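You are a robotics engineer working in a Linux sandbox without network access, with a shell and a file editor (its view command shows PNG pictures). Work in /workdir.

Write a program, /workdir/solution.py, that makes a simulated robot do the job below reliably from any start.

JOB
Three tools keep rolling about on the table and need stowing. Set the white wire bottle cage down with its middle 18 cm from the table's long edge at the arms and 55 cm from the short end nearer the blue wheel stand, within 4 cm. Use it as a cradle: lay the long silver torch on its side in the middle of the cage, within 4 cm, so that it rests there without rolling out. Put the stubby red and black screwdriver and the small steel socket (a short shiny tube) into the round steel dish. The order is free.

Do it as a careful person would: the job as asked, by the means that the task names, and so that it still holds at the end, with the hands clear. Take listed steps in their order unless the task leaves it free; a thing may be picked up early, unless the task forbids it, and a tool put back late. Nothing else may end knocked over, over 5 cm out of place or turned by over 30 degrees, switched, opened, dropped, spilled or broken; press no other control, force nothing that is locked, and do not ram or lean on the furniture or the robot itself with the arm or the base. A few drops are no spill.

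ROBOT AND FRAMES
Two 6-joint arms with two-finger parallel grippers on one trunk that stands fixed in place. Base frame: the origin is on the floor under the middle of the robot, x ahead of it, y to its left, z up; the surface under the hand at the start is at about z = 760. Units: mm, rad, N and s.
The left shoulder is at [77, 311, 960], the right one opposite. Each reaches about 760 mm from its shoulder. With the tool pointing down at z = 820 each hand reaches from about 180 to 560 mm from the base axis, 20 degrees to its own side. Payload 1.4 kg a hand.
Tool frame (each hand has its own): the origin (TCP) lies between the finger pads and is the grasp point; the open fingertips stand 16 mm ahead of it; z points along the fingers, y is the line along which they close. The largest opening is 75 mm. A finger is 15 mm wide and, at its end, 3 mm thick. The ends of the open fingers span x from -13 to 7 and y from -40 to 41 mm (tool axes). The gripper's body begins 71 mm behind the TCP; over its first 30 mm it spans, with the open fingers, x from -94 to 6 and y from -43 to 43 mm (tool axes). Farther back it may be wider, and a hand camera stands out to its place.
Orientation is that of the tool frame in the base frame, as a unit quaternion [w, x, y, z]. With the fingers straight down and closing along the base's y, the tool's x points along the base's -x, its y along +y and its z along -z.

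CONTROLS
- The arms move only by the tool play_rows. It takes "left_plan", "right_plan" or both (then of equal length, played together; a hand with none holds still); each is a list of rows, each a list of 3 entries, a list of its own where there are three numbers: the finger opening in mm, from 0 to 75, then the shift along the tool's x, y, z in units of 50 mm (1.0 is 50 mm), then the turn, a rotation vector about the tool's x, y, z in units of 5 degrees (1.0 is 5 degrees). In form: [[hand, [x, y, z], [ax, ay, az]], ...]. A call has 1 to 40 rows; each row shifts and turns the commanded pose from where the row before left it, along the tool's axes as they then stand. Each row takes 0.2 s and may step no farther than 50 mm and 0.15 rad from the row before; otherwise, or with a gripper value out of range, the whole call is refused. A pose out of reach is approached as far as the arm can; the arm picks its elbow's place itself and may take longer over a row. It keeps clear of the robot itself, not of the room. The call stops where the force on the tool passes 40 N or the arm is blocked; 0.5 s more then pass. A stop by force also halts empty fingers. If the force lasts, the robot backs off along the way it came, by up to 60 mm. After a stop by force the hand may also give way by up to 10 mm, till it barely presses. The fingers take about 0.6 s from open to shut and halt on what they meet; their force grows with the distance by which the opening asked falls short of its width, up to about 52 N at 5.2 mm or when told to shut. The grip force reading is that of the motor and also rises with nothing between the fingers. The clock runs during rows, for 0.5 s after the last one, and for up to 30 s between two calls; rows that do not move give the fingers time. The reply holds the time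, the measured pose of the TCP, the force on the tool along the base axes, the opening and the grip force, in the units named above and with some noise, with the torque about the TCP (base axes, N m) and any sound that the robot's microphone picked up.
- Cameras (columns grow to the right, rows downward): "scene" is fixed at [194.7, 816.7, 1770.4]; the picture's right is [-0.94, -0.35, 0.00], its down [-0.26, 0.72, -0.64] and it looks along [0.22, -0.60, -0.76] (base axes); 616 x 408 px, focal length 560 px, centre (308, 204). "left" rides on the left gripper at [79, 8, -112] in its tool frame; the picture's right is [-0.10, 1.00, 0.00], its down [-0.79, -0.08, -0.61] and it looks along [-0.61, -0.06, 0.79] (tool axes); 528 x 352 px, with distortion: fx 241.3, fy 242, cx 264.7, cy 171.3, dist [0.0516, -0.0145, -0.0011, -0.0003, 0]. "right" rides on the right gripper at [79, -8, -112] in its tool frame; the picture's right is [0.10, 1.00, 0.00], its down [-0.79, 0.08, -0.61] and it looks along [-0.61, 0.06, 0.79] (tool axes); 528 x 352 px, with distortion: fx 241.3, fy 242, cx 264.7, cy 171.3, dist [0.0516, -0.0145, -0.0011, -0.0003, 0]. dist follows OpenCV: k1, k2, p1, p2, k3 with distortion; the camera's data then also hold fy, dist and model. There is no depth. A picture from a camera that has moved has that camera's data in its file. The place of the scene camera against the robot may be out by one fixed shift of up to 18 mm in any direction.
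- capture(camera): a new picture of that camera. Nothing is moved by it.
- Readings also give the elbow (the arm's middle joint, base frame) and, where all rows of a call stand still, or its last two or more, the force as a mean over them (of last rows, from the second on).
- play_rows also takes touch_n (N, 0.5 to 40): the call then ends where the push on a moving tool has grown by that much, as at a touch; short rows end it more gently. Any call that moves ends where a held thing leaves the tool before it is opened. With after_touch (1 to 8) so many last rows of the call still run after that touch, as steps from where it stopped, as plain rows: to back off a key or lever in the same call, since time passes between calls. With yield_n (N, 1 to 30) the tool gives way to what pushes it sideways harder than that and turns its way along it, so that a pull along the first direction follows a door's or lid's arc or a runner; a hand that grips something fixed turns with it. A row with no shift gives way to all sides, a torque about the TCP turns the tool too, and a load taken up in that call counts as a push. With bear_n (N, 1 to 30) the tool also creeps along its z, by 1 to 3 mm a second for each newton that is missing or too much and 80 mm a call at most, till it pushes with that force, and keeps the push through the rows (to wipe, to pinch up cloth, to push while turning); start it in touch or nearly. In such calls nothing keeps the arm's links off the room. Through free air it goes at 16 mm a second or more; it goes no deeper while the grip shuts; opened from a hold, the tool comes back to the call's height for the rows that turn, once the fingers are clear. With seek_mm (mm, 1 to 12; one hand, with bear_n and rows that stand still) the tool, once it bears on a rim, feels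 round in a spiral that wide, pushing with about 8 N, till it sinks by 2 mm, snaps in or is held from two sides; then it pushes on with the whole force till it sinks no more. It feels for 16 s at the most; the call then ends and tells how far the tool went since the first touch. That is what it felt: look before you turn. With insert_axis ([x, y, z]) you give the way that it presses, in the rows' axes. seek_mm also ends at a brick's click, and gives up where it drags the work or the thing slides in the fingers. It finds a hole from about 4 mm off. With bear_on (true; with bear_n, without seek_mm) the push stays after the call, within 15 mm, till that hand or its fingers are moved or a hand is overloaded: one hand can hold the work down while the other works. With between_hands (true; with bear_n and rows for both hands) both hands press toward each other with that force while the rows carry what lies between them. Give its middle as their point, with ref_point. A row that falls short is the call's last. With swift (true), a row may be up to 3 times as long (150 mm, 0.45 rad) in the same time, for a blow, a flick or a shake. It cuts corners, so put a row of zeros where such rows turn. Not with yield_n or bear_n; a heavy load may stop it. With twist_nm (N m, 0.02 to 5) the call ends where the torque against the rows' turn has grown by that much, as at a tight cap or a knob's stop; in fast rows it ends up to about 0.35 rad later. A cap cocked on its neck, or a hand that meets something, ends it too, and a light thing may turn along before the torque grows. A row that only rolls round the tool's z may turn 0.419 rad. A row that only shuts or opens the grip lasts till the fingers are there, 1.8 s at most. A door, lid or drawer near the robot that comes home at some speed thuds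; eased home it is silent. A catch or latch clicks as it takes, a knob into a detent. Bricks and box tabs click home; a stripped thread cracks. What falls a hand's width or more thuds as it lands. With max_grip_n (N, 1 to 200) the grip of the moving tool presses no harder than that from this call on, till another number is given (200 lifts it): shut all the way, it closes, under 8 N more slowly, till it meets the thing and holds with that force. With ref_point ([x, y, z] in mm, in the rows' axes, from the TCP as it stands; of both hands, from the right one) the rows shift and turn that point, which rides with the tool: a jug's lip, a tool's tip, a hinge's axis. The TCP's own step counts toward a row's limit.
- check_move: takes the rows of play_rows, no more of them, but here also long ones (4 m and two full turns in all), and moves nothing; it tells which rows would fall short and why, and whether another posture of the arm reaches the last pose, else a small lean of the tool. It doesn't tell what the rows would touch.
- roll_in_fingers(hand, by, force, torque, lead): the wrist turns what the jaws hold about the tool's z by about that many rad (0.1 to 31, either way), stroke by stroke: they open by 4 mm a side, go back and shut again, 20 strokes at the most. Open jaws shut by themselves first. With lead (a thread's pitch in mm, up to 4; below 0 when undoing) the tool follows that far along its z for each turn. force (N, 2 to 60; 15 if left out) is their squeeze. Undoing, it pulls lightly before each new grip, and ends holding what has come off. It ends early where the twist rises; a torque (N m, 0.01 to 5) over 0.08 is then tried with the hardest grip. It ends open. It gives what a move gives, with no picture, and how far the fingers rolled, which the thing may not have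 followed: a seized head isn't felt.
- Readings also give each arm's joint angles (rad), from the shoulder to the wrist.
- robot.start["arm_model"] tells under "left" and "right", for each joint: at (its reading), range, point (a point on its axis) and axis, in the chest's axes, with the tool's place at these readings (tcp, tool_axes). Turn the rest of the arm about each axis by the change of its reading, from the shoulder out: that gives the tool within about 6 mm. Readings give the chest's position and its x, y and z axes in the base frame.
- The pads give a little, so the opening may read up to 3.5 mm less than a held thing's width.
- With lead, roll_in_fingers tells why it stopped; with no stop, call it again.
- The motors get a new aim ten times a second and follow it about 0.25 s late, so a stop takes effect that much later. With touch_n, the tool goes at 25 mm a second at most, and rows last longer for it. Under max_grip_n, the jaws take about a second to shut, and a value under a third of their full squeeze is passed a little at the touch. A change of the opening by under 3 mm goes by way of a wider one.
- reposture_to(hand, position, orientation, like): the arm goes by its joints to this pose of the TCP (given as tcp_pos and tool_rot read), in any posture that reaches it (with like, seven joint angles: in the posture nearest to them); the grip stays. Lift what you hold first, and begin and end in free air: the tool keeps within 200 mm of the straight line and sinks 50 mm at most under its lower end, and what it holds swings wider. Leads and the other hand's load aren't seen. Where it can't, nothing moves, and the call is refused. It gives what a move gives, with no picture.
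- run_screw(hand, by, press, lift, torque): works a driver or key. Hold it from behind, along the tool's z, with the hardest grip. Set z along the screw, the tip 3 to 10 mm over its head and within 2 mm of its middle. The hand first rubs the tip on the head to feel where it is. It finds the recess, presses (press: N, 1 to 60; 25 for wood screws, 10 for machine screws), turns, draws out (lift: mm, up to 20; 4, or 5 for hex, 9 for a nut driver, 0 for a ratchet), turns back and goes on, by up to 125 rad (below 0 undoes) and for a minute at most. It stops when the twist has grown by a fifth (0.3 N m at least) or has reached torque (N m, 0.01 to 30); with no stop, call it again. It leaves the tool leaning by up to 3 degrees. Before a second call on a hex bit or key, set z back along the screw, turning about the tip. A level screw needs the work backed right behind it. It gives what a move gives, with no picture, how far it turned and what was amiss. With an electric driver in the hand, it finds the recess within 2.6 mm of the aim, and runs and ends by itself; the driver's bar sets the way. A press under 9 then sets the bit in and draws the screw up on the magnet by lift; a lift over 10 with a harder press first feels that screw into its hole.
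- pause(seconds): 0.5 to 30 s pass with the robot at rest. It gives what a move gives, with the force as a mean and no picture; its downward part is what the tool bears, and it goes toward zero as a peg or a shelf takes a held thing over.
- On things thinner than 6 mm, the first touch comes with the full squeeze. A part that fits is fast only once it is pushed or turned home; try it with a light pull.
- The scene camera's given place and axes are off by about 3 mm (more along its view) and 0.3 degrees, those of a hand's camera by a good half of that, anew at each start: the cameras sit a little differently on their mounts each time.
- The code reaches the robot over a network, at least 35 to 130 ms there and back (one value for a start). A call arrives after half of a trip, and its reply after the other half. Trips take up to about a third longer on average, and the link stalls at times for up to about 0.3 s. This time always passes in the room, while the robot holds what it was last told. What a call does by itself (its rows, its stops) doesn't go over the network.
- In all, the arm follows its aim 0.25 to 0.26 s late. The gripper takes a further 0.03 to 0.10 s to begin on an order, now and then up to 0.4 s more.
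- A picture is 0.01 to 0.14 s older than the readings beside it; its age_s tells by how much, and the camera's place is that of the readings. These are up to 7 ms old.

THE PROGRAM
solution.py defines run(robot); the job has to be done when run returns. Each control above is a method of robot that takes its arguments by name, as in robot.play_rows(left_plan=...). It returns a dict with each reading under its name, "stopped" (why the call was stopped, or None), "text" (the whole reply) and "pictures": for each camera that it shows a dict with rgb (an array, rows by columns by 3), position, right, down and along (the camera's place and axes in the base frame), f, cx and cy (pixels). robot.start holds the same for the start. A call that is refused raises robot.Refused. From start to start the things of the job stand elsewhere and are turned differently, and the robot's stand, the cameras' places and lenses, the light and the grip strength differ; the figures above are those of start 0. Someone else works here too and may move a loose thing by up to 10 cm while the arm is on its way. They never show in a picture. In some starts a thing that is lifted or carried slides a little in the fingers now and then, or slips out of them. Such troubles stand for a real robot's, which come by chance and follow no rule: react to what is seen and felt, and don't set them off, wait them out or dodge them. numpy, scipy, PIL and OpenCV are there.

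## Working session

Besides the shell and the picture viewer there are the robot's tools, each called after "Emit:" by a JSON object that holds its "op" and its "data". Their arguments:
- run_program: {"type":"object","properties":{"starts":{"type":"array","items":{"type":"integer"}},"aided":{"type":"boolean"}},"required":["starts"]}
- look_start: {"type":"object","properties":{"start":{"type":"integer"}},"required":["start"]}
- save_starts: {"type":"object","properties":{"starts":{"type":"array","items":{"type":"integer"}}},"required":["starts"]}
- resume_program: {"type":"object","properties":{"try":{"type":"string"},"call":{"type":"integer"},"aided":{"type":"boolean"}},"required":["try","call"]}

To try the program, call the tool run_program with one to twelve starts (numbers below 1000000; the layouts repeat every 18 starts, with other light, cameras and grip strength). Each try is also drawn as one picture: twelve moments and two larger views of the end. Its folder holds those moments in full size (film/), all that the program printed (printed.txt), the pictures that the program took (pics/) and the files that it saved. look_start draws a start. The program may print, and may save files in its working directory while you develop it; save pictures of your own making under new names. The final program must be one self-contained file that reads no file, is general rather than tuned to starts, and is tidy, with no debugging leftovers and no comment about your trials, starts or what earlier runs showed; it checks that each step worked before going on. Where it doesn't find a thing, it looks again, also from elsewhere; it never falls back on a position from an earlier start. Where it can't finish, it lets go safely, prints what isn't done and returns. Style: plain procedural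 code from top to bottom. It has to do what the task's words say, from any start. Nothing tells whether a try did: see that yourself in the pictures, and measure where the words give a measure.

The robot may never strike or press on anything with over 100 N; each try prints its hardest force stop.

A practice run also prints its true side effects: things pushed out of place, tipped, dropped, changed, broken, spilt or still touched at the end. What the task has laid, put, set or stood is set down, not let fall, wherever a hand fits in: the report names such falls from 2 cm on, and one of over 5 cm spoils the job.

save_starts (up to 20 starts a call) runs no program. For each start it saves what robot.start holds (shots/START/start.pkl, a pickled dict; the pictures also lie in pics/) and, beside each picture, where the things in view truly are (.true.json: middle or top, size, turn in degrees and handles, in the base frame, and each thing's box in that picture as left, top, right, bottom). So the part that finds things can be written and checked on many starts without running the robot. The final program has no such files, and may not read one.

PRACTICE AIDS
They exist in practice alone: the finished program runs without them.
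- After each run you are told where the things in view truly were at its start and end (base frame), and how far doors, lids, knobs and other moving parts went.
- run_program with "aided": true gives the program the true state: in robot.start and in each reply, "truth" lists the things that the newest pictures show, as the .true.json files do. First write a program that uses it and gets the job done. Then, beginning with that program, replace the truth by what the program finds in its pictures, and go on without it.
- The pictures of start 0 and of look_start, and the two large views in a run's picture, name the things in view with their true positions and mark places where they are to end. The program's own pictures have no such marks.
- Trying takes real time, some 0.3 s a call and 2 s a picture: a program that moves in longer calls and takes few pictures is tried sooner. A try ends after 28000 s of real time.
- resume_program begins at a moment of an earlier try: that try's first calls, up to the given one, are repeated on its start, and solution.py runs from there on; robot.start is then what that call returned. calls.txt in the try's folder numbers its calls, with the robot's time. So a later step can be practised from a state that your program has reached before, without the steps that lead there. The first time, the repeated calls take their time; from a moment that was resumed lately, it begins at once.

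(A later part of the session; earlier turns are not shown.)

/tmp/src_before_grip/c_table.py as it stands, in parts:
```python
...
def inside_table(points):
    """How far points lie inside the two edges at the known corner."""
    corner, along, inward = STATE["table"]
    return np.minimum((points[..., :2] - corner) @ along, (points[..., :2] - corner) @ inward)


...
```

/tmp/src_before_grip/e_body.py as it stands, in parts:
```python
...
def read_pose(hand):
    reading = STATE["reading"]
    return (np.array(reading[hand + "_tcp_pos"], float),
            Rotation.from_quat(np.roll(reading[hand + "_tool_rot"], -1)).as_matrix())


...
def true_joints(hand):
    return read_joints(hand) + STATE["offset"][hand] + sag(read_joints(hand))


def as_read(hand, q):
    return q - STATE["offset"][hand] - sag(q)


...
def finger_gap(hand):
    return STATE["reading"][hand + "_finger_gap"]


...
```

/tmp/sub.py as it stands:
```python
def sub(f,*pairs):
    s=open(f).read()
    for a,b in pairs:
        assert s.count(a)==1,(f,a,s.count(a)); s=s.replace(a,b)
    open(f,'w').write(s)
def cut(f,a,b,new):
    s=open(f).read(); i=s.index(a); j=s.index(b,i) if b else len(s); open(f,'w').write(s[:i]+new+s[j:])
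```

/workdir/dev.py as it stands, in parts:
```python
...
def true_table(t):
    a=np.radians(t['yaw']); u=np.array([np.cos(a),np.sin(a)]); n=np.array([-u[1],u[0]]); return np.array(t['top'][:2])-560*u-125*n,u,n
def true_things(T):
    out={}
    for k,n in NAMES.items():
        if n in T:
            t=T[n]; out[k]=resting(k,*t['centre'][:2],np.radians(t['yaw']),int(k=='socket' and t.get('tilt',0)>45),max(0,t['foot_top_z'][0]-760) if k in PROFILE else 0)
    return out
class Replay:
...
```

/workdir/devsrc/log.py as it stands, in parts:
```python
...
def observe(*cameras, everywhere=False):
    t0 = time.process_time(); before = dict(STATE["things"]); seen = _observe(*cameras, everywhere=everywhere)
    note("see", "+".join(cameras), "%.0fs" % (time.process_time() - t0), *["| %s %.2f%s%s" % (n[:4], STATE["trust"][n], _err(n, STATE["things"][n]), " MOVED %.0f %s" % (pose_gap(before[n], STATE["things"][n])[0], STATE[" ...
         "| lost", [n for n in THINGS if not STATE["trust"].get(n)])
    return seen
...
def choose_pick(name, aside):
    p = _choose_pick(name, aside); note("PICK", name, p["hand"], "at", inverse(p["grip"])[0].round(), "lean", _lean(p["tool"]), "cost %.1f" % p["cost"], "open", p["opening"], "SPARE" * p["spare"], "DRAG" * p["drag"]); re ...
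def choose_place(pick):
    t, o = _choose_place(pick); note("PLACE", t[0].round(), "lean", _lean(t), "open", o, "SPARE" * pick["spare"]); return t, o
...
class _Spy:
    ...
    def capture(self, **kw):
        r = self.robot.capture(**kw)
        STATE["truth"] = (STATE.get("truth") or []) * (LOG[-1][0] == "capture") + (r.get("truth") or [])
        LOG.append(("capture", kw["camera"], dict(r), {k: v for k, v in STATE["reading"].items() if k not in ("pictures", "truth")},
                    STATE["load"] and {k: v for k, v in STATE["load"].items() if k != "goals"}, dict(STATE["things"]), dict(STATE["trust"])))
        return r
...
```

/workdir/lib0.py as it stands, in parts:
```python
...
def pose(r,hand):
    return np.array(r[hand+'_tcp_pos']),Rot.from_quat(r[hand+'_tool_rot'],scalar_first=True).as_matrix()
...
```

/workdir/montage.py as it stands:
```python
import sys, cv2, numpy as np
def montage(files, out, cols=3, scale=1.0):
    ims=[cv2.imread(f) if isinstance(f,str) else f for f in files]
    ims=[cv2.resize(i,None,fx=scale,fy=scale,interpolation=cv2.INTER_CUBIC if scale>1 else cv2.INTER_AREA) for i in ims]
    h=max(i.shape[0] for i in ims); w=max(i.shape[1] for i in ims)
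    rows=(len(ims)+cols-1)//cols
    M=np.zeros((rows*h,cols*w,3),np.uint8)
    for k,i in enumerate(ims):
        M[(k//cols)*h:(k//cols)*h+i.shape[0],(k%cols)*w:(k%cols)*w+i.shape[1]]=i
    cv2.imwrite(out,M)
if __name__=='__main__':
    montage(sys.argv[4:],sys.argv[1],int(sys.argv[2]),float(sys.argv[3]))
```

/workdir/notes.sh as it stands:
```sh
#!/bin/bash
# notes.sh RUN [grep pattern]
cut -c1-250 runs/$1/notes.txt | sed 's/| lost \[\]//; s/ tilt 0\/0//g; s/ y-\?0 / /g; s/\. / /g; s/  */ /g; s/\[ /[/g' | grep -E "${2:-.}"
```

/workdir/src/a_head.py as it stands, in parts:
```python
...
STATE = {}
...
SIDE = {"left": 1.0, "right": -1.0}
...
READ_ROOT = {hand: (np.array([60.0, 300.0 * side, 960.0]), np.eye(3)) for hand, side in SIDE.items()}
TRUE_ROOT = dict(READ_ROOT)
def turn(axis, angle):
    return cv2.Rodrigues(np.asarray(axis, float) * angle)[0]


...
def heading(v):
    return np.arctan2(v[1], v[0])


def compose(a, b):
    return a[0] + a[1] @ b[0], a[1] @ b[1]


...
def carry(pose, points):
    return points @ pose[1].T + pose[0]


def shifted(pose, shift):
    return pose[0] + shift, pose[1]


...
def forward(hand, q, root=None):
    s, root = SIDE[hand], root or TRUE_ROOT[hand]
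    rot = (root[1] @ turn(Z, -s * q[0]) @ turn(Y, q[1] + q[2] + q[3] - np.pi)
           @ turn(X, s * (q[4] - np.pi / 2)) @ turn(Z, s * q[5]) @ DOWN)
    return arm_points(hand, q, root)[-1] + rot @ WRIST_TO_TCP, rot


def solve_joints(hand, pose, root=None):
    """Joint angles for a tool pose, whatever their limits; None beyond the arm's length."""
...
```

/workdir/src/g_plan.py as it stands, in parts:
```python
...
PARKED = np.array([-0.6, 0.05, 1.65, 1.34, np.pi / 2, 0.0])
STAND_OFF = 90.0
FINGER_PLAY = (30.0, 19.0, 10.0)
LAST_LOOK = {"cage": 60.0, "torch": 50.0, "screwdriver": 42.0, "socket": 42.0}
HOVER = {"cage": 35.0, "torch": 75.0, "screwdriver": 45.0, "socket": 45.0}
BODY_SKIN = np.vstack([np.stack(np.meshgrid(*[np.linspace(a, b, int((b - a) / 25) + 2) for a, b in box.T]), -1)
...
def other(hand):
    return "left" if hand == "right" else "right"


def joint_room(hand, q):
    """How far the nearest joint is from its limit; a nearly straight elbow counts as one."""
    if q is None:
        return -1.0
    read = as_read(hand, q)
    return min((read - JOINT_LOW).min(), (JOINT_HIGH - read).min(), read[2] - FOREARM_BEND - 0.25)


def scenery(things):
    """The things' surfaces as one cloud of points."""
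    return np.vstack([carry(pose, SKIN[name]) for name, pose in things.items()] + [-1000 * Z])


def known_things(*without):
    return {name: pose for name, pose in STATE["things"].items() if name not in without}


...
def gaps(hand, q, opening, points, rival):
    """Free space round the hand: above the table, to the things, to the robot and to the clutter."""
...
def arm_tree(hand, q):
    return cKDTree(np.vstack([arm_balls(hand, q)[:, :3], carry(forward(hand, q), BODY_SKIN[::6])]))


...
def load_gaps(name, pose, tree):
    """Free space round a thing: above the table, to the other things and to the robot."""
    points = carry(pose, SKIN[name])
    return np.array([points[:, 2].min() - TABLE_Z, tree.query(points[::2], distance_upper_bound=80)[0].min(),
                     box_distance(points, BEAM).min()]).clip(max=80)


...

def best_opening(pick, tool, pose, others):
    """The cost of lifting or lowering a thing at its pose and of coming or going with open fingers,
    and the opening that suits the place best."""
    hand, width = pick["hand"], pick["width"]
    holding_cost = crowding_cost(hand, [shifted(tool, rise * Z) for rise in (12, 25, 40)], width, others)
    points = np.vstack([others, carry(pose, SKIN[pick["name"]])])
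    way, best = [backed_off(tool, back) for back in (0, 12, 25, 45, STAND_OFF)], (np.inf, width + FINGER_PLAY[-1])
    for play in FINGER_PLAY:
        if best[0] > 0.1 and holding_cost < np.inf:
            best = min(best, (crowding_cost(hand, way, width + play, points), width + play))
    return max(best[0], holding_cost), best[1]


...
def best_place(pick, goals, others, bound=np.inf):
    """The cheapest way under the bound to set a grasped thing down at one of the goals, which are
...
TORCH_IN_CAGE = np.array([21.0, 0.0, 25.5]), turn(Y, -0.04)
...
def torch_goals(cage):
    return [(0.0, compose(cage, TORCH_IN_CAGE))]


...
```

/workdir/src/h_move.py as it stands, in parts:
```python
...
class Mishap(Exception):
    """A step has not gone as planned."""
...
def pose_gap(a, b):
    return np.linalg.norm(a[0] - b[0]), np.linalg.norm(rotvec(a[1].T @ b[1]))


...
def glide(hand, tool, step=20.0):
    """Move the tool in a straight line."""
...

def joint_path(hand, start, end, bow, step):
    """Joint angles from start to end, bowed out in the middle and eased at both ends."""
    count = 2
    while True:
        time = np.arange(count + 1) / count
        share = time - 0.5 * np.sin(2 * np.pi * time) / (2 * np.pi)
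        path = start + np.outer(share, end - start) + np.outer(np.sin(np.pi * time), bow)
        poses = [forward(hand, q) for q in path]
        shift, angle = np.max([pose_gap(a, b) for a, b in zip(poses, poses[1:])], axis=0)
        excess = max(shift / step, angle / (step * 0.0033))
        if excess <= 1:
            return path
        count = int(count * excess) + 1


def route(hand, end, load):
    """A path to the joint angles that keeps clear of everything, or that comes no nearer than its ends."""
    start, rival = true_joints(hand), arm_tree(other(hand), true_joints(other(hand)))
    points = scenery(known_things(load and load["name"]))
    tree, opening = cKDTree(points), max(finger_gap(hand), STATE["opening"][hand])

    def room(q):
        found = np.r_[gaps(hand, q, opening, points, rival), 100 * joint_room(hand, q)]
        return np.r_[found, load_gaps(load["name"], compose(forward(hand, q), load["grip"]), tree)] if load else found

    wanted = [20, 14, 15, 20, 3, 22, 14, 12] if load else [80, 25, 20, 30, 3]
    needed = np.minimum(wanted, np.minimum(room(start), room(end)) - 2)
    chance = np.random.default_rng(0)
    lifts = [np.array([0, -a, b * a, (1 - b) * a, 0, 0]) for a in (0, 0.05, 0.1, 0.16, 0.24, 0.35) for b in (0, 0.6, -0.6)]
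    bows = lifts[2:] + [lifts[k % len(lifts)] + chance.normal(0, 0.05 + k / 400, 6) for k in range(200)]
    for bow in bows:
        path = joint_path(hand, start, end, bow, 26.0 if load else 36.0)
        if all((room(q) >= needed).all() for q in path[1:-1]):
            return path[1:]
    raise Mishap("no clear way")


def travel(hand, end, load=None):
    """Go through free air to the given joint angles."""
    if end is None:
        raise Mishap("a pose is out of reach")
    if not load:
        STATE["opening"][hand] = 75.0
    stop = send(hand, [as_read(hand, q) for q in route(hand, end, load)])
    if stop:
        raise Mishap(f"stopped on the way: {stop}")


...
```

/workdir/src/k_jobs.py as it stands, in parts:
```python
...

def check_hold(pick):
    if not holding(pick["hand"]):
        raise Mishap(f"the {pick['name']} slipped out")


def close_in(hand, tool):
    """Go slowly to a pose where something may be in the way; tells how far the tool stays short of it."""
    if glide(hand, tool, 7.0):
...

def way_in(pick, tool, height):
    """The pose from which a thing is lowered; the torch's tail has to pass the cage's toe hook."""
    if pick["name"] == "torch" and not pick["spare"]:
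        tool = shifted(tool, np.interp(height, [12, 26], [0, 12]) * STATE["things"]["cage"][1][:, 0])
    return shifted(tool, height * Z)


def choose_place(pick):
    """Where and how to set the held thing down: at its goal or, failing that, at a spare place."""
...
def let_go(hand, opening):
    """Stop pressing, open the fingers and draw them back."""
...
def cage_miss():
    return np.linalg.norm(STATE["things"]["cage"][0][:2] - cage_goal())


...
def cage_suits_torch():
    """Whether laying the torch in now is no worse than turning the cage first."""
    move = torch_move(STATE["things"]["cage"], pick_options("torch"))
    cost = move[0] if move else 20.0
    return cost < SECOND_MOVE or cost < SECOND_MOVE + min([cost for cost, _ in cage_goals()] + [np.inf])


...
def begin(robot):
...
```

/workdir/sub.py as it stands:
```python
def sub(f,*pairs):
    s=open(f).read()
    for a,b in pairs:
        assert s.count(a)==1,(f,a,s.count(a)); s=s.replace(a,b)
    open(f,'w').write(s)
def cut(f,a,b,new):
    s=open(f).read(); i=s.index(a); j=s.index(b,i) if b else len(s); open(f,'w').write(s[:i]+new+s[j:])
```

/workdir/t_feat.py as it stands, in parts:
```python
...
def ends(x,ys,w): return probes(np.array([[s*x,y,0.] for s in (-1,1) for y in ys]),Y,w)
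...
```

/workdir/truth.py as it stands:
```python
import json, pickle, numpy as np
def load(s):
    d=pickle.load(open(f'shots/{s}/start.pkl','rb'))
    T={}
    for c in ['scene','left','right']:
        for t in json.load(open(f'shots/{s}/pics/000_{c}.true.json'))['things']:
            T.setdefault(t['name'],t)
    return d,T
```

```bash
cd /workdir && export OMP_NUM_THREADS=1 && python - <<'EOF'
from sub import *
cut('src/k_jobs.py','def way_in(','def choose_place(','')
sub('src/g_plan.py',('''def best_opening(pick''','''def way_in(pick, tool, height):
    """The pose from which a held thing is lowered; the torch's tail has to pass the cage's toe hook."""
    if pick["name"] == "torch":
        tool = shifted(tool, np.interp(height, [12, 26], [0, TOE_CLEARANCE]) * tool[1] @ pick["grip"][1][:, 0])
    return shifted(tool, height * Z)


def best_opening(pick'''),
('[shifted(tool, rise * Z) for rise in (12, 25, 40)], width','[way_in(pick, tool, rise) for rise in (12, 25, 40)], width'),
('FINGER_PLAY = (30.0, 19.0, 10.0)\n','FINGER_PLAY = (30.0, 19.0, 10.0)\nTOE_CLEARANCE = 12.0\n'),
('''    return [(0.0, compose(cage, TORCH_IN_CAGE))]
''','''    """The torch's place in a cage, unless its head would come down on something else."""
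    goal, others = compose(cage, TORCH_IN_CAGE), cKDTree(scenery(known_things("torch", "cage")))
    gap = load_gaps("torch", shifted(goal, TOE_CLEARANCE * cage[1][:, 0]), others)[1]
    return [(3 * max(1 - gap / 22, 0) ** 2, goal)] if gap > 6 else []
'''))
EOF
cat > devsrc/resume.py <<'EOF'


_run_logged = run
def run(robot):
    class R:
        Refused = robot.Refused
        def __getattr__(self, name): return getattr(robot, name)
    r = R(); start = dict(robot.play_rows(left_plan=[[75.0, [0, 0, 0], [0, 0, 0]]]))
    start["pictures"] = {c: robot.capture(camera=c)["pictures"][c] for c in ("scene", "left", "right")}
    r.start = start
    _run_logged(r)
EOF
./build.sh devsrc/log.py devsrc/resume.py; tail -5 runs/020_start109/calls.txt | cut -c1-200
cat > t_plan2.py <<'EOF'
"""planned sequence for cage and torch on true layouts"""
from dev import *
def lean(t): return round(np.degrees(np.arccos(-t[1][2,2]))),round(np.degrees(np.arcsin(t[1][2,1])))
begin(Replay(load(0)[0])); TRUE_ROOT.update(READ_ROOT)
for s in range(int(sys.argv[1]),int(sys.argv[2])):
    T={}
    for k in range(s,78,18): T={**load(k)[1],**T}
    STATE.update(offset={h:np.zeros(6) for h in SIDE},table=true_table(T['table front strip']),things={})
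    th=STATE['things']={k:v for k,v in true_things(T).items() if k not in('socket','screwdriver')}; msg=''; name='cage'
    for n in range(5):
        if n: name='torch' if cage_suits_torch() or n>3 else 'cage'
        p=choose_pick(name,False); del th[name]; c,tool,op=best_place(p,p['goals'],scenery(th)); pose=compose(tool,p['grip'])
        g=load_gaps(name,pose,cKDTree(scenery({'dish':th['dish']})))[1]; th[name]=pose
        msg+=' | %s %s %.1f%s > %.1f%s yaw %.0f dishgap %.0f %s'%(name,p['hand'][0],p['cost'],lean(p['tool']),c,lean(tool),np.degrees(heading(pose[1][:,0])),g,'SPARE'*p['spare'])
        if name=='torch' and not p['spare']: break
    print(s,msg,'miss %.0f'%cage_miss(),flush=True)
EOF
(timeout 560 python t_plan2.py 0 9 > /tmp/a.txt & timeout 560 python t_plan2.py 9 18 > /tmp/b.txt; wait); cat /tmp/a.txt /tmp/b.txt
```

```text
1936 solution.py
99 235.3 s capture
100 239.4 s play_rows
101 239.5 s capture
102 245.5 s play_rows
103 245.7 s capture
0  | cage l 2.3(51, 9) > 2.8(47, -5) yaw 84 dishgap 32  | torch l 0.3(0, 0) > 1.2(17, -17) yaw 84 dishgap 48  miss 0
1  | cage l 2.8(45, -23) > 3.1(34, 5) yaw -168 dishgap 53  | torch r 0.6(30, 0) > 1.5(31, 0) yaw -168 dishgap 47  miss 0
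2  | cage l 0.9(5, -5) > 1.7(5, -5) yaw 132 dishgap 80  | torch l 1.6(12, -12) > 1.3(1, 0) yaw 132 dishgap 80  miss 0
3  | cage l 1.7(33, -15) > 5.2(33, -15) yaw 60 dishgap 47  | cage r 0.7(30, -4) > 2.1(30, -4) yaw 84 dishgap 48  | torch l 0.3(0, 0) > 0.9(17, -17) yaw 84 dishgap 66  miss 0
4  | cage l 0.7(30, 4) > 8.2(30, 4) yaw -72 dishgap 61  | cage r 1.5(22, -9) > 4.6(18, 5) yaw -144 dishgap 48  | cage r 0.9(21, -5) > 4.0(21, -5) yaw -156 dishgap 41  | torch l 0.6(12, -12) > 3.1(17, 17) yaw -156 dishgap 19  miss 0
5  | cage l 1.2(30, 5) > 2.5(30, 5) yaw -144 dishgap 61  | torch l 0.3(10, 0) > 1.4(12, 9) yaw -144 dishgap 33  miss 0
6  | cage l 0.8(5, -5) > 4.0(5, -5) yaw 84 dishgap 76  | torch l 2.2(24, 24) > 1.3(2, 0) yaw 84 dishgap 80  miss 0
7  | cage l 1.8(31, -9) > 2.1(28, 5) yaw 84 dishgap 56  | torch l 0.3(0, 0) > 0.6(9, -9) yaw 84 dishgap 75  miss 0
8  | cage l 1.7(33, -15) > 2.3(33, -15) yaw 60 dishgap 55  | torch l 0.3(10, 0) > 1.0(19, -17) yaw 60 dishgap 65  miss 0
9  | cage l 1.1(30, 5) > 3.2(30, 5) yaw -156 dishgap 47  | torch l 0.0(0, 0) > 2.3(17, 17) yaw -156 dishgap 26  miss 0
10  | cage l 1.9(41, 9) > 3.5(37, -5) yaw 156 dishgap 75  | torch r 0.6(30, 0) > 1.8(31, 0) yaw 156 dishgap 80  miss 0
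11  | cage l 0.5(20, 4) > 3.2(20, 4) yaw -96 dishgap 48  | torch r 0.6(30, 0) > 1.6(31, 0) yaw -96 dishgap 43  miss 0
12  | cage l 0.8(5, 5) > 1.4(5, 5) yaw -96 dishgap 80  | torch l 0.3(0, 0) > 0.5(1, 0) yaw -96 dishgap 52  miss 0
13  | cage r 1.1(30, 5) > 1.7(30, 5) yaw -144 dishgap 80  | torch l 0.3(0, 0) > 0.9(17, 17) yaw -144 dishgap 49  miss 0
14  | cage l 0.9(21, 5) > 2.9(21, 5) yaw 168 dishgap 63  | torch r 0.6(30, 0) > 1.5(31, 0) yaw 168 dishgap 76  miss 0
15  | cage l 0.8(5, -5) > 1.7(5, -5) yaw -96 dishgap 80  | torch l 0.3(0, 0) > 0.5(1, 0) yaw -96 dishgap 56  miss 0
16  | cage l 2.3(42, 15) > 3.5(42, 15) yaw -120 dishgap 64  | torch r 0.6(30, 0) > 1.5(31, 0) yaw -120 dishgap 38  miss 0
17  | cage l 0.8(5, -5) > 1.5(5, -5) yaw -48 dishgap 74  | torch l 0.3(0, 0) > 0.6(1, 0) yaw -48 dishgap 73  miss 0
```

Emit:
{"op": "resume_program", "data": {"try": "020_start109", "call": 103, "aided": true}}

```text
start 109: the program ran to its end; ended at 516 s after 141 calls; force stops 0; side effects: none; picture: runs/022_start109/film.png
truly, at the start (base frame, mm): bottle cage middle [761.0, 208.0, 794.0], turned -124.0 degrees; table front strip top [569.0, 53.0, 760.0], turned -135.0 degrees; torch middle [495.0, 71.0, 782.0], turned -135.0 degrees; stubby screwdriver middle [344.0, -52.0, 776.0], turned 17.0 degrees; parts dish top [480.0, -134.0, 774.0], turned -143.0 degrees; 13 mm socket middle [267.0, -128.0, 774.0], turned -23.0 degrees; steel parts dish middle [480.0, -134.0, 781.0], turned -143.0 degrees; worn brake pad middle [483.0, -331.0, 765.0], turned -145.0 degrees; left pedal spindle middle [542.0, -294.0, 772.0], turned to -0.0 degrees (shut 0.0, open 360.0); left pedal middle [573.0, -247.0, 772.0], turned -123.0 degrees; 16-tooth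 sprocket middle [403.0, -417.0, 761.0], turned -135.0 degrees; new brake pad middle [524.0, -374.0, 765.0], turned -136.0 degrees; right pedal spindle middle [613.0, -352.0, 772.0], turned to -0.0 degrees (shut 0.0, open 360.0)
truly, at the end (base frame, mm): bottle cage middle [618.0, 18.0, 794.0], turned -144.0 degrees; table front strip top [569.0, 53.0, 760.0], turned -135.0 degrees; torch middle [598.0, 2.0, 787.0], turned -146.0 degrees; stubby screwdriver middle [493.0, -125.0, 790.0], turned -40.0 degrees; parts dish top [480.0, -134.0, 774.0], turned -143.0 degrees; 13 mm socket middle [470.0, -163.0, 788.0], turned -23.0 degrees; jockey wheel middle [211.0, -530.0, 767.0], turned -115.0 degrees; 16-tooth sprocket middle [403.0, -417.0, 761.0], turned -135.0 degrees; jockey wheel middle [256.0, -584.0, 767.0], turned -135.0 degrees; derailleur clamp band middle [168.0, -591.0, 790.0], turned to 0.0 degrees (shut 0.0, open 100.0); gear tray middle [178.0, -587.0, 777.0], turned 125.0 degrees; derailleur cage middle [114.0, -624.0, 806.0], slid to -0.0 (shut 0.0, open 12.0); front derailleur middle [149.0, -610.0, 782.0], turned -135.0 degrees; 18-tooth sprocket middle [477.0, -477.0, 761.0], turned -115.0 degrees; derailleur cable arm middle [184.0, -690.0, 802.0], turned to -0.0 degrees (shut 0.0, open 25.0); worn brake pad middle [483.0, -331.0, 765.0], turned -145.0 degrees
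truly, parts that move: left pedal spindle turns from 0 (shut) to 360 (open) degrees: -0 at the start, -0 to -0 on the way, -0 at the end; right pedal spindle turns from 0 (shut) to 360 (open) degrees: -0 at the start, -0 to -0 on the way, -0 at the end; derailleur cage slides from 0 (shut) to 12 (open) mm: -0 at the start, -0 to -0 on the way, -0 at the end; derailleur cable arm turns from 0 (shut) to 25 (open) degrees: -0 at the start, -0 to -0 on the way, -0 at the end; bell lever turns from 0 (shut) to 20 (open) degrees: -0 at the start, -0 to -0 on the way, -0 at the end; lamp key slides from 0 (shut) to 2 (open) mm: -0 at the start, -0 to -0 on the way, -0 at the end; derailleur clamp band turns from 0 (shut) to 100 (open) degrees: 0 at the start, 0 to 0 on the way, 0 at the end
Trouble: stopped on the way: stopped in row 7 (left hand): the held thing left the tool; the commanded pose is now the measured one.
```

```bash
cd /workdir && ./notes.sh 022_start109 | cut -c1-230
```

```text
6 t=256 see scene 9s | dish 0.63 | scre 0.54 e[-2 0 -2] y-1 tilt 6/0 | torc 0.45 e[0 -1 -2] y1 tilt 3/0 | lost ['cage', 'socket']
9 t=270 see left 4s | cage 0.44 e[-2 -1 0] y1 | lost ['socket']
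12 t=277 see left 6s | dish 0.67 e[0 1 0] | scre 0.57 e[-1 0 -2] tilt 6/0 | torc 0.53 e[0 0 -2] tilt 3/0 | lost ['socket']
16 t=292 see right 4s | dish 0.69 e[0 1 0] | scre 0.61 e[-1 0 -2] y-1 tilt 6/0 | torc 0.53 e[-1 -1 -2] tilt 3/0 | sock 0.59 e[-1 -2 0] 
19 t=301 see right 5s | dish 0.57 e[0 1 0] | torc 0.52 e[-1 -1 -2] y1 tilt 3/0 | sock 0.42 e[0 -1 0] 
21 t=301 PICK cage left at [54 -35 64.] lean (58, -35) cost 1.8 open 35.0 SPARE DRAG
25 t=320 see left 1s | cage 0.44 e[-2 -2 0] y1 
29 t=323 see left 1s | cage 0.45 e[-2 -2 0] y1 
35 t=330 close_in short 1.0 [1 0.1 -0.1] F [-9.0, 2.3, 1.3]
45 t=343 see left 1s | cage 0.42 e[-1 -3 0] 
46 t=343 PICK cage left at [60 -37 58.] lean (31, -9) cost 1.7 open 35.0 
49 t=352 see left 1s | cage 0.48 e[-1 -3 0] 
53 t=355 see left 1s | cage 0.51 e[-2 -3 0] 
59 t=362 close_in short 1.3 [-0.9 -0.7 -0.6] F [-5.1, 1.4, -1.1]
65 t=365 grip cage tcp moved [-1 0 1.] rot [-1 1 1.] e[-1 -3 -1] tilt 12/12 gap 4.4
66 t=365 see left+scene 1s | torc 0.45 e[-1 -1 -2] tilt 3/0 | lost ['cage']
67 t=365 PLACE [549 44 819.] lean (29, 3) open 35.0 
71 t=370 grip cage tcp moved [-2 -4 13.] rot [-23 8 11.] e[-2 -2 1] tilt 26/26 gap 4.6
72 t=370 see left+scene 1s | torc 0.43 e[0 -1 -2] tilt 3/0 | lost ['cage']
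73 t=370 PLACE [544 20 832.] lean (42, -21) open 35.0 
77 t=374 grip cage tcp moved [-0 1 2.] rot [2 1 -2.] e[-1 -2 -1] tilt 2/2 gap 4.5
78 t=374 see left+scene 1s | torc 0.42 e[0 -1 -2] y1 tilt 3/0 | lost ['cage']
79 t=374 PLACE [544 20 834.] lean (42, -18) open 35.0 
88 t=383 close_in short 0.9 [0.7 -0.5 0.4] F [-5.3, 3.3, 0.2]
95 t=391 see left 1s | torc 0.46 e[0 -1 -2] tilt 3/0 | cage 0.58 e[-1 -2 0] 
96 t=391 PICK torch left at [66 -0 2.] lean (0, 0) cost 0.1 open 74.0 
99 t=405 see left 1s | dish 0.63 e[1 0 0] | scre 0.62 e[-1 0 -2] tilt 6/0 | torc 0.47 e[1 -1 -2] y1 tilt 3/0 
102 t=407 see left 0s | dish 0.60 e[1 1 0] | scre 0.64 e[-1 1 -2] tilt 6/0 | torc 0.48 e[1 0 -2] y1 tilt 3/0 
109 t=414 close_in short 0.3 [0 0 0.3] F [6.2, -5.8, -0.9]
115 t=420 grip torch tcp moved [4 0 10.] rot [0 -9 -1.] e[-1 -1 0] y1 tilt 12/3 gap 37.1
116 t=420 see left+scene 2s | dish 0.57 e[1 1 0] | scre 0.66 e[0 3 -2] tilt 6/0 | cage 0.47 e[-1 -2 0] | sock 0.43 e[1 0 0] | lost ['torch']
117 t=420 PLACE [539 -34 800.] lean (20, 17) open 74.0 
119 t=420 STOP stopped in row 7 (left hand): the held thing left the tool; the commanded pose is now the measured one
120 t=424 MISHAP stopped on the way: stopped in row 7 (left hand): the held thing left the tool; the commanded pose is now the measured one
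127 t=431 see left 2s | dish 0.68 e[1 1 0] | scre 0.71 e[-1 2 -2] tilt 6/0 | torc 0.50 e[0 0 -2] y1 tilt 3/0 MOVED 87 [517 40 780.] | cage 0.49 e[0 -3 0] | sock 0.48 e[1 -1 0] 
128 t=431 PICK torch left at [66 -2 8.] lean (12, 12) cost 1.2 open 63.0 
131 t=445 see left 1s | dish 0.70 e[1 1 0] | scre 0.66 e[-1 2 -2] tilt 6/0 | torc 0.49 e[0 0 -2] y3 tilt 3/0 
135 t=448 see left 0s | dish 0.68 e[1 1 0] | scre 0.62 e[-1 2 -2] tilt 6/0 | torc 0.48 e[0 1 -2] y4 tilt 3/0 
141 t=454 close_in short 1.4 [1.1 0.6 0.8] F [-4.7, 4.9, 1.3]
147 t=459 grip torch tcp moved [-0 -1 2.] rot [0 2 1.] e[1 1 -1] y2 tilt 2/3 gap 42.8
148 t=459 see left+scene 1s | dish 0.65 e[1 1 0] | scre 0.61 e[-1 2 -2] tilt 6/0 | cage 0.43 e[0 -3 0] | lost ['torch']
149 t=459 PLACE [542 -32 798.] lean (17, 17) open 63.0 
153 t=462 grip torch tcp moved [-0 0 1.] rot [0 -1 -0.] e[1 0 -3] y2 tilt 3/4 gap 42.8
154 t=462 see left+scene 1s | dish 0.62 e[1 1 0] | scre 0.52 e[-1 2 -2] tilt 6/0 | cage 0.38 e[-1 -3 0] | lost ['torch']
155 t=462 PLACE [542 -32 798.] lean (17, 17) open 63.0 
168 t=476 close_in short 2.2 [1.9 0.1 1.1] F [3.0, -1.7, -0.8]
175 t=482 see left 2s | dish 0.62 e[1 1 0] | scre 0.61 e[-1 1 -2] tilt 6/0 | torc 0.48 e[0 0 -3] y4 tilt 3/3 | sock 0.40 e[1 0 0] | lost ['cage']
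179 t=499 see right 1s | torc 0.50 e[0 -1 -3] y2 tilt 3/3 | cage 0.63 e[-1 -1 0] 
182 t=503 see right 2s | dish 0.78 e[1 0 0] | scre 0.78 e[-1 1 -2] tilt 6/0 | sock 0.56 e[1 0 0] | lost ['torch', 'cage']
185 t=509 see right 1s | torc 0.53 e[0 -1 -3] y1 tilt 3/3 | cage 0.63 e[-1 -1 0] 
188 t=516 see scene 1s | dish 0.70 | scre 0.66 e[-1 1 -2] tilt 6/0 | torc 0.46 e[0 -1 -3] y1 tilt 3/3 | cage 0.45 e[-1 -1 0] | sock 0.41 e[1 0 0] 
```

View /workdir/runs/022_start109/film.png

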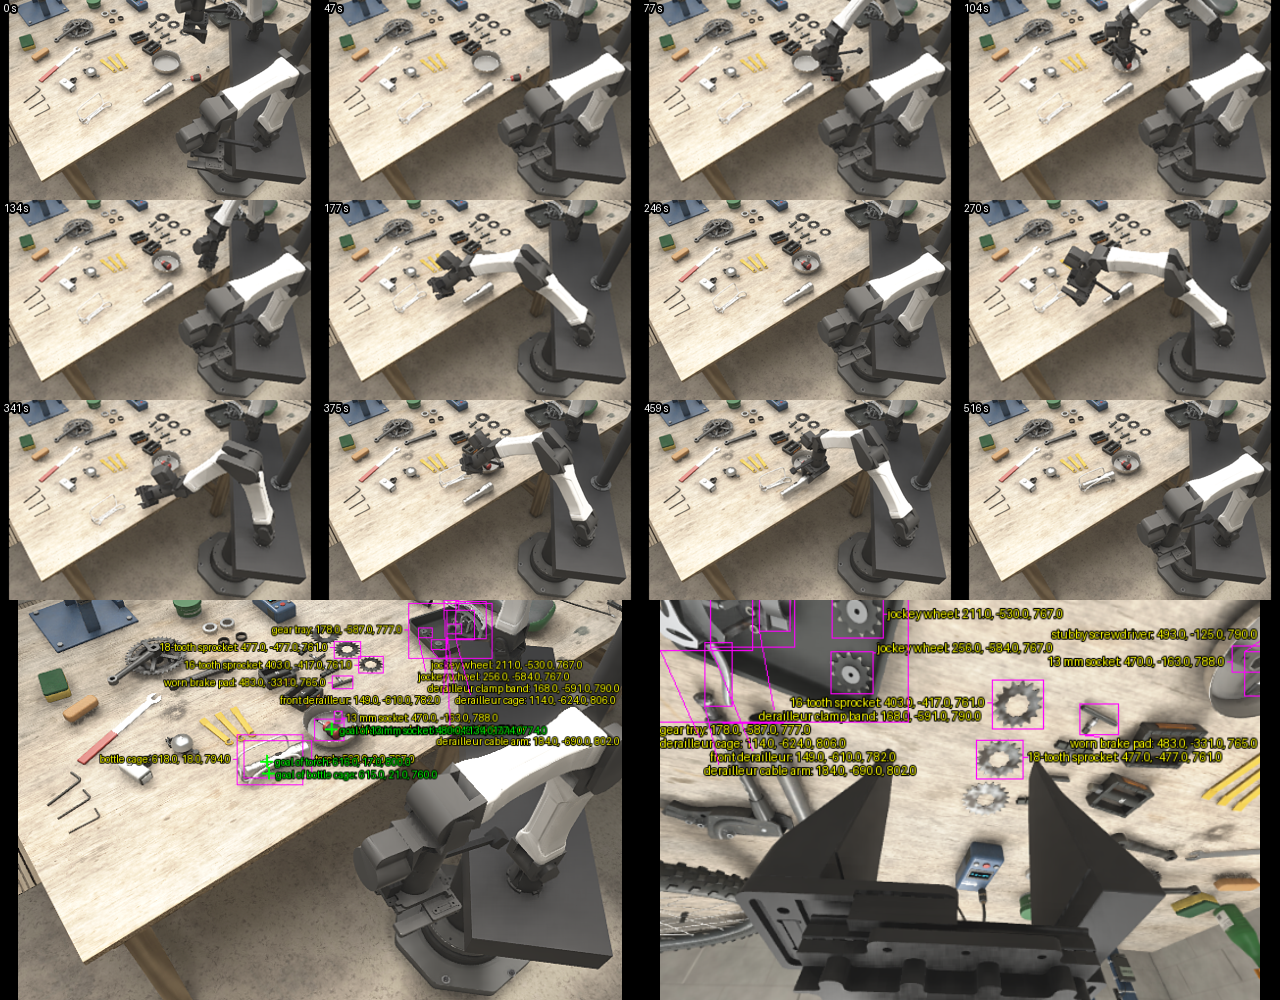

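```bash
cd /workdir && export OMP_NUM_THREADS=1 && grep -n "def inside_table" -A6 src/c_table.py; cat > t_edge.py <<'EOF'
"""least depth of a carried thing's middle along the rows (aims), and least gap against width"""
from dev import *
for run in sys.argv[1:]:
    run=run.split('/')[-1]; s=int(run.split('start')[1])%18
    try: L=pickle.load(open(f'runs/{run}/log.pkl','rb'))
    except Exception: continue
    T={}
    for k in range(s,78,18): T={**load(k)[1],**T}
    c,u,n=true_table(T['table front strip']); STATE['reading']=L[0][1]; ld=None; out=[]
    for i,e in enumerate(L):
        if e[0]=='capture':
            if e[4] and not ld: out.append([e[4]['name'][:4],[],[],[]])
            ld=e[4]
        if e[0]=='play_rows':
            k=list(e[1])[0]; h=k[:-5]; p=read_pose(h)
            if ld and ld['hand']==h and e[1][k][0][0]==0:
                for _,sh,r in e[1][k]:
                    p=compose(p,(np.array(sh)*50,turn(np.radians(np.array(r)*5),1))); m=compose(p,ld['grip'])[0]; out[-1][1].append((m[:2]-c)@n); out[-1][3].append(m[2]-760)
                out[-1][2].append(e[2][h+'_finger_gap']-ld['width'])
            STATE['reading']=e[2]
    print(run,*['| %s depth %.0f>%.0f h %.0f gap %.1f'%(a,d[0],min(d),max(z),min(g)) for a,d,g,z in out if d])
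EOF
python t_edge.py runs/018_* runs/019_* runs/020_* runs/021_*
```

```text
63:def inside_table(points):
64-    """How far points lie inside the two edges at the known corner."""
65-    corner, along, inward = STATE["table"]
66-    return np.minimum((points[..., :2] - corner) @ along, (points[..., :2] - corner) @ inward)
67-
68-
69-def table_point(from_end, from_edge):
018_start0 | scre depth 33>33 h 120 gap -0.8 | sock depth 153>149 h 86 gap -2.2 | cage depth 127>127 h 48 gap -0.5 | torc depth 12>-57 h 158 gap -0.9
018_start17 | scre depth 65>65 h 76 gap 0.4 | sock depth 133>133 h 80 gap 0.2 | cage depth 74>74 h 34 gap -0.6 | torc depth 61>61 h 103 gap -0.9
018_start21 | scre depth 51>51 h 79 gap 1.0 | sock depth 191>191 h 87 gap -2.0 | cage depth 183>183 h 42 gap -1.0 | cage depth 190>185 h 33 gap -0.1 | torc depth 41>41 h 111 gap -1.0
018_start5 | scre depth 79>79 h 75 gap 0.9 | cage depth 123>123 h 45 gap -0.7 | torc depth 36>-25 h 116 gap -0.6
018_start7 | scre depth 37>37 h 75 gap 0.8 | sock depth 192>192 h 84 gap -1.6 | cage depth 134>134 h 36 gap -0.6 | torc depth 42>42 h 99 gap -1.0
019_start100 | scre depth 39>39 h 80 gap 0.3 | sock depth 170>170 h 82 gap 0.1 | cage depth 116>116 h 21 gap -0.8 | torc depth 20>20 h 128 gap -0.6 | torc depth 185>136 h 111 gap -0.7
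019_start101 | scre depth 74>74 h 75 gap -0.7 | sock depth 76>76 h 105 gap -2.1 | cage depth 97>97 h 45 gap -0.1 | torc depth 65>65 h 101 gap -0.7
019_start102 | scre depth 61>61 h 80 gap 0.8 | sock depth 148>148 h 87 gap -0.9 | cage depth 178>175 h 33 gap -0.9 | torc depth 56>56 h 161 gap -0.8
019_start103 | scre depth 58>58 h 101 gap 1.2 | sock depth 39>39 h 85 gap -1.8 | cage depth 160>160 h 45 gap -0.9 | torc depth 34>34 h 112 gap -0.9
019_start104 | scre depth 77>77 h 97 gap 0.8 | sock depth 164>164 h 73 gap 0.1 | cage depth 59>59 h 49 gap -1.1 | torc depth 64>64 h 139 gap -0.6 | torc depth 118>109 h 224 gap -1.2 | torc depth 115>112 h 222 gap -0.8 | torc depth 118>118 h 224 gap -0.7
019_start5 | scre depth 44>44 h 85 gap 0.7 | sock depth 22>22 h 77 gap 0.3 | cage depth 123>123 h 38 gap -0.7 | torc depth 36>-18 h 118 gap -0.7
020_start104 | scre depth 76>76 h 75 gap 0.7 | sock depth 163>163 h 70 gap 0.2 | cage depth 90>90 h 51 gap -1.3 | torc depth 65>65 h 104 gap -0.5
020_start105 | scre depth 54>54 h 91 gap 0.9 | sock depth 198>140 h 145 gap -1.5 | cage depth 189>73 h 43 gap -0.7 | torc depth 58>58 h 107 gap -0.7
020_start106 | scre depth 37>37 h 86 gap 0.9 | sock depth 197>173 h 81 gap -2.1 | cage depth 210>176 h 37 gap -0.9 | torc depth 29>29 h 113 gap -0.5
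020_start107 | scre depth 69>69 h 82 gap 0.8 | sock depth 134>134 h 85 gap 0.3 | cage depth 68>68 h 40 gap -0.8 | torc depth 60>60 h 102 gap -0.6
020_start108 | scre depth 33>33 h 77 gap 0.8 | sock depth 162>162 h 82 gap 0.6 | cage depth 127>111 h 49 gap -0.9 | cage depth 114>114 h 44 gap -0.9 | torc depth 12>-57 h 101 gap -1.0
020_start109 | scre depth 44>44 h 80 gap 0.8 | sock depth 42>42 h 77 gap 0.2
021_start109 | scre depth 48>48 h 77 gap 0.7 | sock depth 41>41 h 80 gap 0.3 | cage depth 170>170 h 42 gap -0.5 | torc depth 64>64 h 107 gap -0.8
021_start110 | scre depth 30>30 h 77 gap 0.8 | sock depth 30>30 h 79 gap 0.3 | cage depth 227>180 h 33 gap 0.3 | torc depth 47>47 h 103 gap -1.7
021_start111 | scre depth 47>47 h 77 gap -1.0 | sock depth 189>181 h 82 gap -2.2 | cage depth 196>179 h 56 gap -0.3 | cage depth 180>179 h 33 gap -0.1 | torc depth 44>44 h 117 gap -44.0 | torc depth 116>116 h 107 gap -2.1
021_start112 | scre depth 123>123 h 72 gap -0.2 | sock depth 232>180 h 78 gap -1.7 | cage depth 80>80 h 50 gap -0.3 | cage depth 181>168 h 37 gap -1.3 | torc depth 46>-4 h 114 gap -0.9
021_start113 | scre depth 44>44 h 78 gap 0.8 | sock depth 19>19 h 77 gap -0.4 | cage depth 119>119 h 39 gap -0.8 | torc depth 38>-15 h 112 gap -0.6
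021_start16 | scre depth 38>38 h 89 gap 0.7 | sock depth 193>173 h 83 gap -2.0 | cage depth 211>177 h 37 gap -1.0 | torc depth 27>27 h 111 gap -0.8
```

```bash
cd /workdir && export OMP_NUM_THREADS=1 && python - <<'EOF'
from sub import *
cut('src/h_move.py','def route(','def travel(','''def bows(change):
    """Ways to bow a path of the joints, the plainest first: upward, with the wrist's roll put off, at random."""
    chance, late_roll = np.random.default_rng(0), change * [1, 1, 1, 1, 1, -1]
    lifts = [np.array([0, -a, b * a, (1 - b) * a, 0, 0]) for a in (0, 0.05, 0.1, 0.16, 0.24, 0.35) for b in (0, 0.6, -0.6)]
    return ([lift + share * late_roll for lift in lifts[2:] for share in (0.0, 0.15, 0.3)]
            + [lifts[k % len(lifts)] + chance.normal(0, 0.05 + k / 400, 6) for k in range(200)])


def overhang(load, path):
    """By how much a path takes a load needlessly near the table's edge."""
    depth = [inside_table(carry(forward(load["hand"], q), load["grip"][0])) for q in path]
    return min(50.0, depth[0], depth[-1]) - min(depth)


def route(hand, end, load):
    """A path to the joint angles that keeps clear of everything, or that comes no nearer than its ends.
    A load stays over the table as far as can be."""
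    start, rival = true_joints(hand), arm_tree(other(hand), true_joints(other(hand)))
    points = scenery(known_things(load and load["name"]))
    tree, opening = cKDTree(points), max(finger_gap(hand), STATE["opening"][hand])

    def room(q):
        found = np.r_[gaps(hand, q, opening, points, rival), 100 * joint_room(hand, q)]
        return np.r_[found, load_gaps(load["name"], compose(forward(hand, q), load["grip"]), tree)] if load else found

    wanted = [20, 14, 15, 20, 3, 22, 14, 12] if load else [80, 25, 20, 30, 3]
    needed, clear = np.minimum(wanted, np.minimum(room(start), room(end)) - 2), []
    for bow in bows(end - start):
        path = joint_path(hand, start, end, bow, 26.0 if load else 36.0)
        if all((room(q) >= needed).all() for q in path[1:-1]):
            if not load or overhang(load, path) < 6:
                return path[1:]
            clear.append(path)
    if not clear:
        raise Mishap("no clear way")
    return min(clear, key=lambda path: overhang(load, path))[1:]


''')
sub('src/k_jobs.py',('''    check_hold(pick)
    observe(hand, "scene")
''','''    check_hold(pick)
    if finger_gap(hand) < pick["width"] - 5:
        glide(hand, tool, 7.0)
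        let_go(hand, pick["opening"])
        raise Mishap(f"the {name} slid to the fingertips")
    observe(hand, "scene")
'''))
sub('t_plan2.py',("        g=load_gaps(","""        h=p['hand']; STATE['load']=None; tr=cKDTree(scenery(th))
        for rise in HOVER[name]*np.array([.5,.8,1.1]):
            if load_gaps(name,compose(shifted(p['tool'],rise*Z),p['grip']),tr)[1]>16: break
        STATE['reading']={h+'_joint angles':np.insert(as_read(h,solve_joints(h,shifted(p['tool'],rise*Z))),2,0),other(h)+'_joint angles':np.insert(PARKED,2,0),h+'_finger_gap':p['width']}; STATE['opening'][h]=0
        t0=time.time(); path=route(h,solve_joints(h,way_in(p,tool,HOVER[name])),p); M=np.array([carry(forward(h,q),p['grip'][0]) for q in path])
        msg+=' [rows %d depth %.0f>%.0f h %.0f %.1fs]'%(len(path),inside_table(M[0]),inside_table(M).min(),M[:,2].max()-760,time.time()-t0)
        g=load_gaps("""),
 ("msg+=' | %s %s %.1f%s > %.1f%s yaw %.0f dishgap %.0f %s'%(name,p['hand'][0],p['cost'],lean(p['tool']),c,lean(tool),np.degrees(heading(pose[1][:,0])),g,'SPARE'*p['spare'])","msg+=' %s %s |'%(name,p['hand'][0])"))
EOF
(timeout 560 python t_plan2.py 0 9 > /tmp/a.txt 2>&1 & timeout 560 python t_plan2.py 9 18 > /tmp/b.txt 2>&1; wait); cat /tmp/a.txt /tmp/b.txt
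```

```text
0  [rows 15 depth 129>129 h 35 0.0s] cage l | [rows 69 depth 34>34 h 160 3.7s] torch l | miss 0
1  [rows 16 depth 176>176 h 42 0.0s] cage l | [rows 10 depth 65>65 h 107 0.0s] torch r | miss 0
2  [rows 34 depth 226>180 h 35 0.0s] cage l | [rows 18 depth 47>47 h 103 0.0s] torch l | miss 0
3  [rows 10 depth 187>180 h 35 0.0s] cage l | [rows 8 depth 179>178 h 35 0.0s] cage r | [rows 9 depth 43>43 h 107 0.0s] torch l | miss 0
4  [rows 10 depth 81>81 h 52 0.0s] cage l | [rows 23 depth 186>180 h 35 0.0s] cage r | [rows 4 depth 180>180 h 35 0.0s] cage r | [rows 59 depth 48>46 h 170 3.4s] torch l | miss 0
5  [rows 9 depth 128>128 h 35 0.0s] cage l | [rows 61 depth 51>51 h 184 3.6s] torch l | miss 0
6  [rows 6 depth 222>180 h 35 0.0s] cage l | [rows 11 depth 30>30 h 104 0.0s] torch l | miss 0
7  [rows 16 depth 134>134 h 35 0.0s] cage l | [rows 10 depth 45>45 h 101 0.0s] torch l | miss 0
8  [rows 15 depth 167>167 h 35 0.0s] cage l | [rows 7 depth 56>56 h 107 0.0s] torch l | miss 0
9  [rows 12 depth 138>138 h 35 0.0s] cage l | [rows 65 depth 43>43 h 175 3.5s] torch l | miss 0
10  [rows 24 depth 114>114 h 40 0.0s] cage l | [rows 22 depth 37>37 h 118 0.1s] torch r | miss 0
11  [rows 12 depth 96>96 h 35 0.0s] cage l | [rows 13 depth 64>64 h 105 0.0s] torch r | miss 0
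12  [rows 14 depth 179>179 h 35 0.0s] cage l | [rows 10 depth 57>57 h 103 0.0s] torch l | miss 0
13  [rows 2 depth 172>172 h 35 0.0s] cage r | [rows 8 depth 41>41 h 107 0.0s] torch l | miss 0
14  [rows 13 depth 64>64 h 35 0.0s] cage l | [rows 18 depth 63>63 h 120 0.1s] torch r | miss 0
15  [rows 67 depth 198>82 h 54 0.1s] cage l | [rows 8 depth 56>56 h 101 0.0s] torch l | miss 0
16  [rows 24 depth 215>180 h 38 0.0s] cage l | [rows 12 depth 32>32 h 105 0.0s] torch r | miss 0
17  [rows 13 depth 69>69 h 35 0.0s] cage l | [rows 13 depth 66>66 h 101 0.0s] torch l | miss 0
```

```bash
cd /workdir && export OMP_NUM_THREADS=1 && python - <<'EOF'
from sub import *
cut('src/h_move.py','def joint_path(','def overhang(','''def joint_path(hand, start, end, bow, haste, step):
    """Joint angles from start to end, bowed out in the middle and eased at both ends.
    With a haste over 1, the arm is there before the wrist has done rolling."""
    count = 2
    while True:
        time = np.arange(count + 1)[:, None] / count
        left = (1 - time + 0.5 * np.sin(2 * np.pi * time) / (2 * np.pi)).clip(0) ** np.r_[[haste] * 5, 1]
        path = end - left * (end - start) + np.sin(np.pi * time) * bow
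        poses = [forward(hand, q) for q in path]
        shift, angle = np.max([pose_gap(a, b) for a, b in zip(poses, poses[1:])], axis=0)
        excess = max(shift / step, angle / (step * 0.0033))
        if excess <= 1:
            return path
        count = int(count * excess) + 1


def path_shapes():
    """Pairs of bow and haste, the plainest first."""
    chance = np.random.default_rng(0)
    lifts = [np.array([0, -a, b * a, (1 - b) * a, 0, 0]) for a in (0, 0.05, 0.1, 0.16, 0.24, 0.35) for b in (0, 0.6, -0.6)]
    return ([(lift, haste) for lift in lifts[2:] for haste in (1, 2.5, 6)]
            + [(lifts[k % len(lifts)] + chance.normal(0, 0.05 + k / 400, 6), 1) for k in range(200)])


''')
sub('src/h_move.py',('for bow in bows(end - start):','for bow, haste in path_shapes():'),('start, end, bow, 26.0','start, end, bow, haste, 26.0'))
EOF
(for s in 0 4; do python t_plan2.py $s $((s+1)); done > /tmp/a.txt 2>&1 & for s in 5 9 15; do python t_plan2.py $s $((s+1)); done > /tmp/b.txt 2>&1; wait); cat /tmp/a.txt /tmp/b.txt
```

```text
0  [rows 15 depth 129>129 h 35 0.0s] cage l | [rows 69 depth 34>34 h 160 4.0s] torch l | miss 0
4  [rows 10 depth 81>81 h 52 0.0s] cage l | [rows 23 depth 186>180 h 35 0.0s] cage r | [rows 4 depth 180>180 h 35 0.0s] cage r | [rows 59 depth 48>46 h 170 2.9s] torch l | miss 0
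5  [rows 9 depth 128>128 h 35 0.0s] cage l | [rows 61 depth 51>51 h 184 3.5s] torch l | miss 0
9  [rows 12 depth 138>138 h 35 0.0s] cage l | [rows 65 depth 43>43 h 175 3.9s] torch l | miss 0
15  [rows 67 depth 198>82 h 54 0.1s] cage l | [rows 10 depth 58>58 h 101 0.0s] torch l | miss 0
```

```bash
cd /workdir && export OMP_NUM_THREADS=1 && sed 's/^        t0=time.time(); path=route/        if name=="torch": dbg(h,true_joints(h),solve_joints(h,way_in(p,tool,HOVER[name])),p)\n&/' t_plan2.py | sed 's/^begin(Replay/def dbg(hand,start,end,ld):\n    rival=arm_tree(other(hand),PARKED); points=scenery(known_things("torch")); tree=cKDTree(points)\n    room=lambda q:np.r_[gaps(hand,q,44,points,rival),100*joint_room(hand,q),load_gaps("torch",compose(forward(hand,q),ld["grip"]),tree)]\n    print(start,end); print(room(start).round(),room(end).round())\n    for bow,haste in path_shapes()[:30]:\n        path=joint_path(hand,start,end,bow,haste,26.); print(bow[1:4],haste,len(path),np.min([room(q) for q in path],0).round(),round(overhang(ld,path)))\n&/' > t_dbg.py; python t_dbg.py 5 6
```

```text
[0.33 0.73 1.44 0.93 1.74 1.29] [ 0.73  0.95  0.88  1.2   1.39 -1.77]
[ 47.  76. 215. 215.  61.  38.  64.  80.] [ 86.  48. 202. 121.  28.  80.  34.  80.]
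[ 0. -0.  0.] 1 62 [ 47.  13. 177. 115.  28.  38.  13.  80.] 64
[ 0. -0.  0.] 2.5 62 [ 47.  26. 172. 116.  28.  38.  19.  80.] 29
[ 0. -0.  0.] 6 57 [ 47.  17. 164. 116.  28.  38.  18.  79.] 13
[-0.05  0.    0.05] 1 62 [ 47.  31. 180. 121.  28.  38.  25.  80.] 70
[-0.05  0.    0.05] 2.5 62 [ 47.  40. 180. 121.  28.  38.  27.  80.] 36
[-0.05  0.    0.05] 6 57 [ 47.  26. 175. 121.  28.  38.  27.  78.] 21
[-0.05  0.03  0.02] 1 62 [ 47.  26. 176. 121.  28.  38.  23.  80.] 71
[-0.05  0.03  0.02] 2.5 62 [ 47.  37. 175. 121.  28.  38.  25.  80.] 37
[-0.05  0.03  0.02] 6 57 [ 47.  24. 170. 121.  28.  38.  25.  76.] 21
[-0.05 -0.03  0.08] 1 62 [ 47.  37. 184. 121.  28.  38.  28.  80.] 69
[-0.05 -0.03  0.08] 2.5 62 [ 47.  43. 184. 121.  28.  38.  29.  80.] 36
[-0.05 -0.03  0.08] 6 57 [ 47.  28. 180. 121.  26.  38.  29.  80.] 21
[-0.1  0.   0.1] 1 62 [ 47.  48. 184. 121.  28.  38.  31.  80.] 77
[-0.1  0.   0.1] 2.5 62 [ 47.  48. 186. 121.  26.  38.  32.  80.] 45
[-0.1  0.   0.1] 6 57 [ 47.  35. 184. 121.  24.  38.  32.  80.] 30
[-0.1   0.06  0.04] 1 62 [ 47.  38. 176. 121.  28.  38.  28.  80.] 80
[-0.1   0.06  0.04] 2.5 62 [ 47.  48. 178. 121.  28.  38.  29.  80.] 45
[-0.1   0.06  0.04] 6 57 [ 47.  31. 176. 121.  28.  38.  29.  75.] 29
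[-0.1  -0.06  0.16] 1 62 [ 47.  48. 192. 121.  27.  38.  33.  80.] 76
[-0.1  -0.06  0.16] 2.5 62 [ 47.  48. 193. 121.  21.  38.  34.  80.] 45
[-0.1  -0.06  0.16] 6 57 [ 47.  39. 192. 121.  18.  38.  34.  80.] 31
[-0.16  0.    0.16] 1 62 [ 47.  48. 189. 121.  27.  38.  33.  80.] 88
[-0.16  0.    0.16] 2.5 62 [ 47.  48. 192. 121.  21.  38.  34.  80.] 56
[-0.16  0.    0.16] 6 57 [ 47.  44. 192. 121.  18.  38.  34.  80.] 42
[-0.16  0.1   0.06] 1 62 [ 47.  48. 176. 121.  28.  38.  31.  80.] 90
[-0.16  0.1   0.06] 2.5 62 [ 47.  48. 180. 121.  28.  38.  32.  80.] 56
[-0.16  0.1   0.06] 6 57 [ 47.  39. 181. 121.  28.  38.  32.  76.] 40
[-0.16 -0.1   0.26] 1 62 [ 47.  48. 200. 121.  19.  38.  34.  80.] 87
[-0.16 -0.1   0.26] 2.5 62 [ 47.  48. 195. 121.  12.  38.  34.  80.] 58
[-0.16 -0.1   0.26] 6 57 [ 47.  48. 192. 121.   9.  38.  34.  80.] 46
5  [rows 9 depth 128>128 h 35 0.0s] cage l | [rows 61 depth 51>51 h 184 3.2s] torch l | miss 0
```

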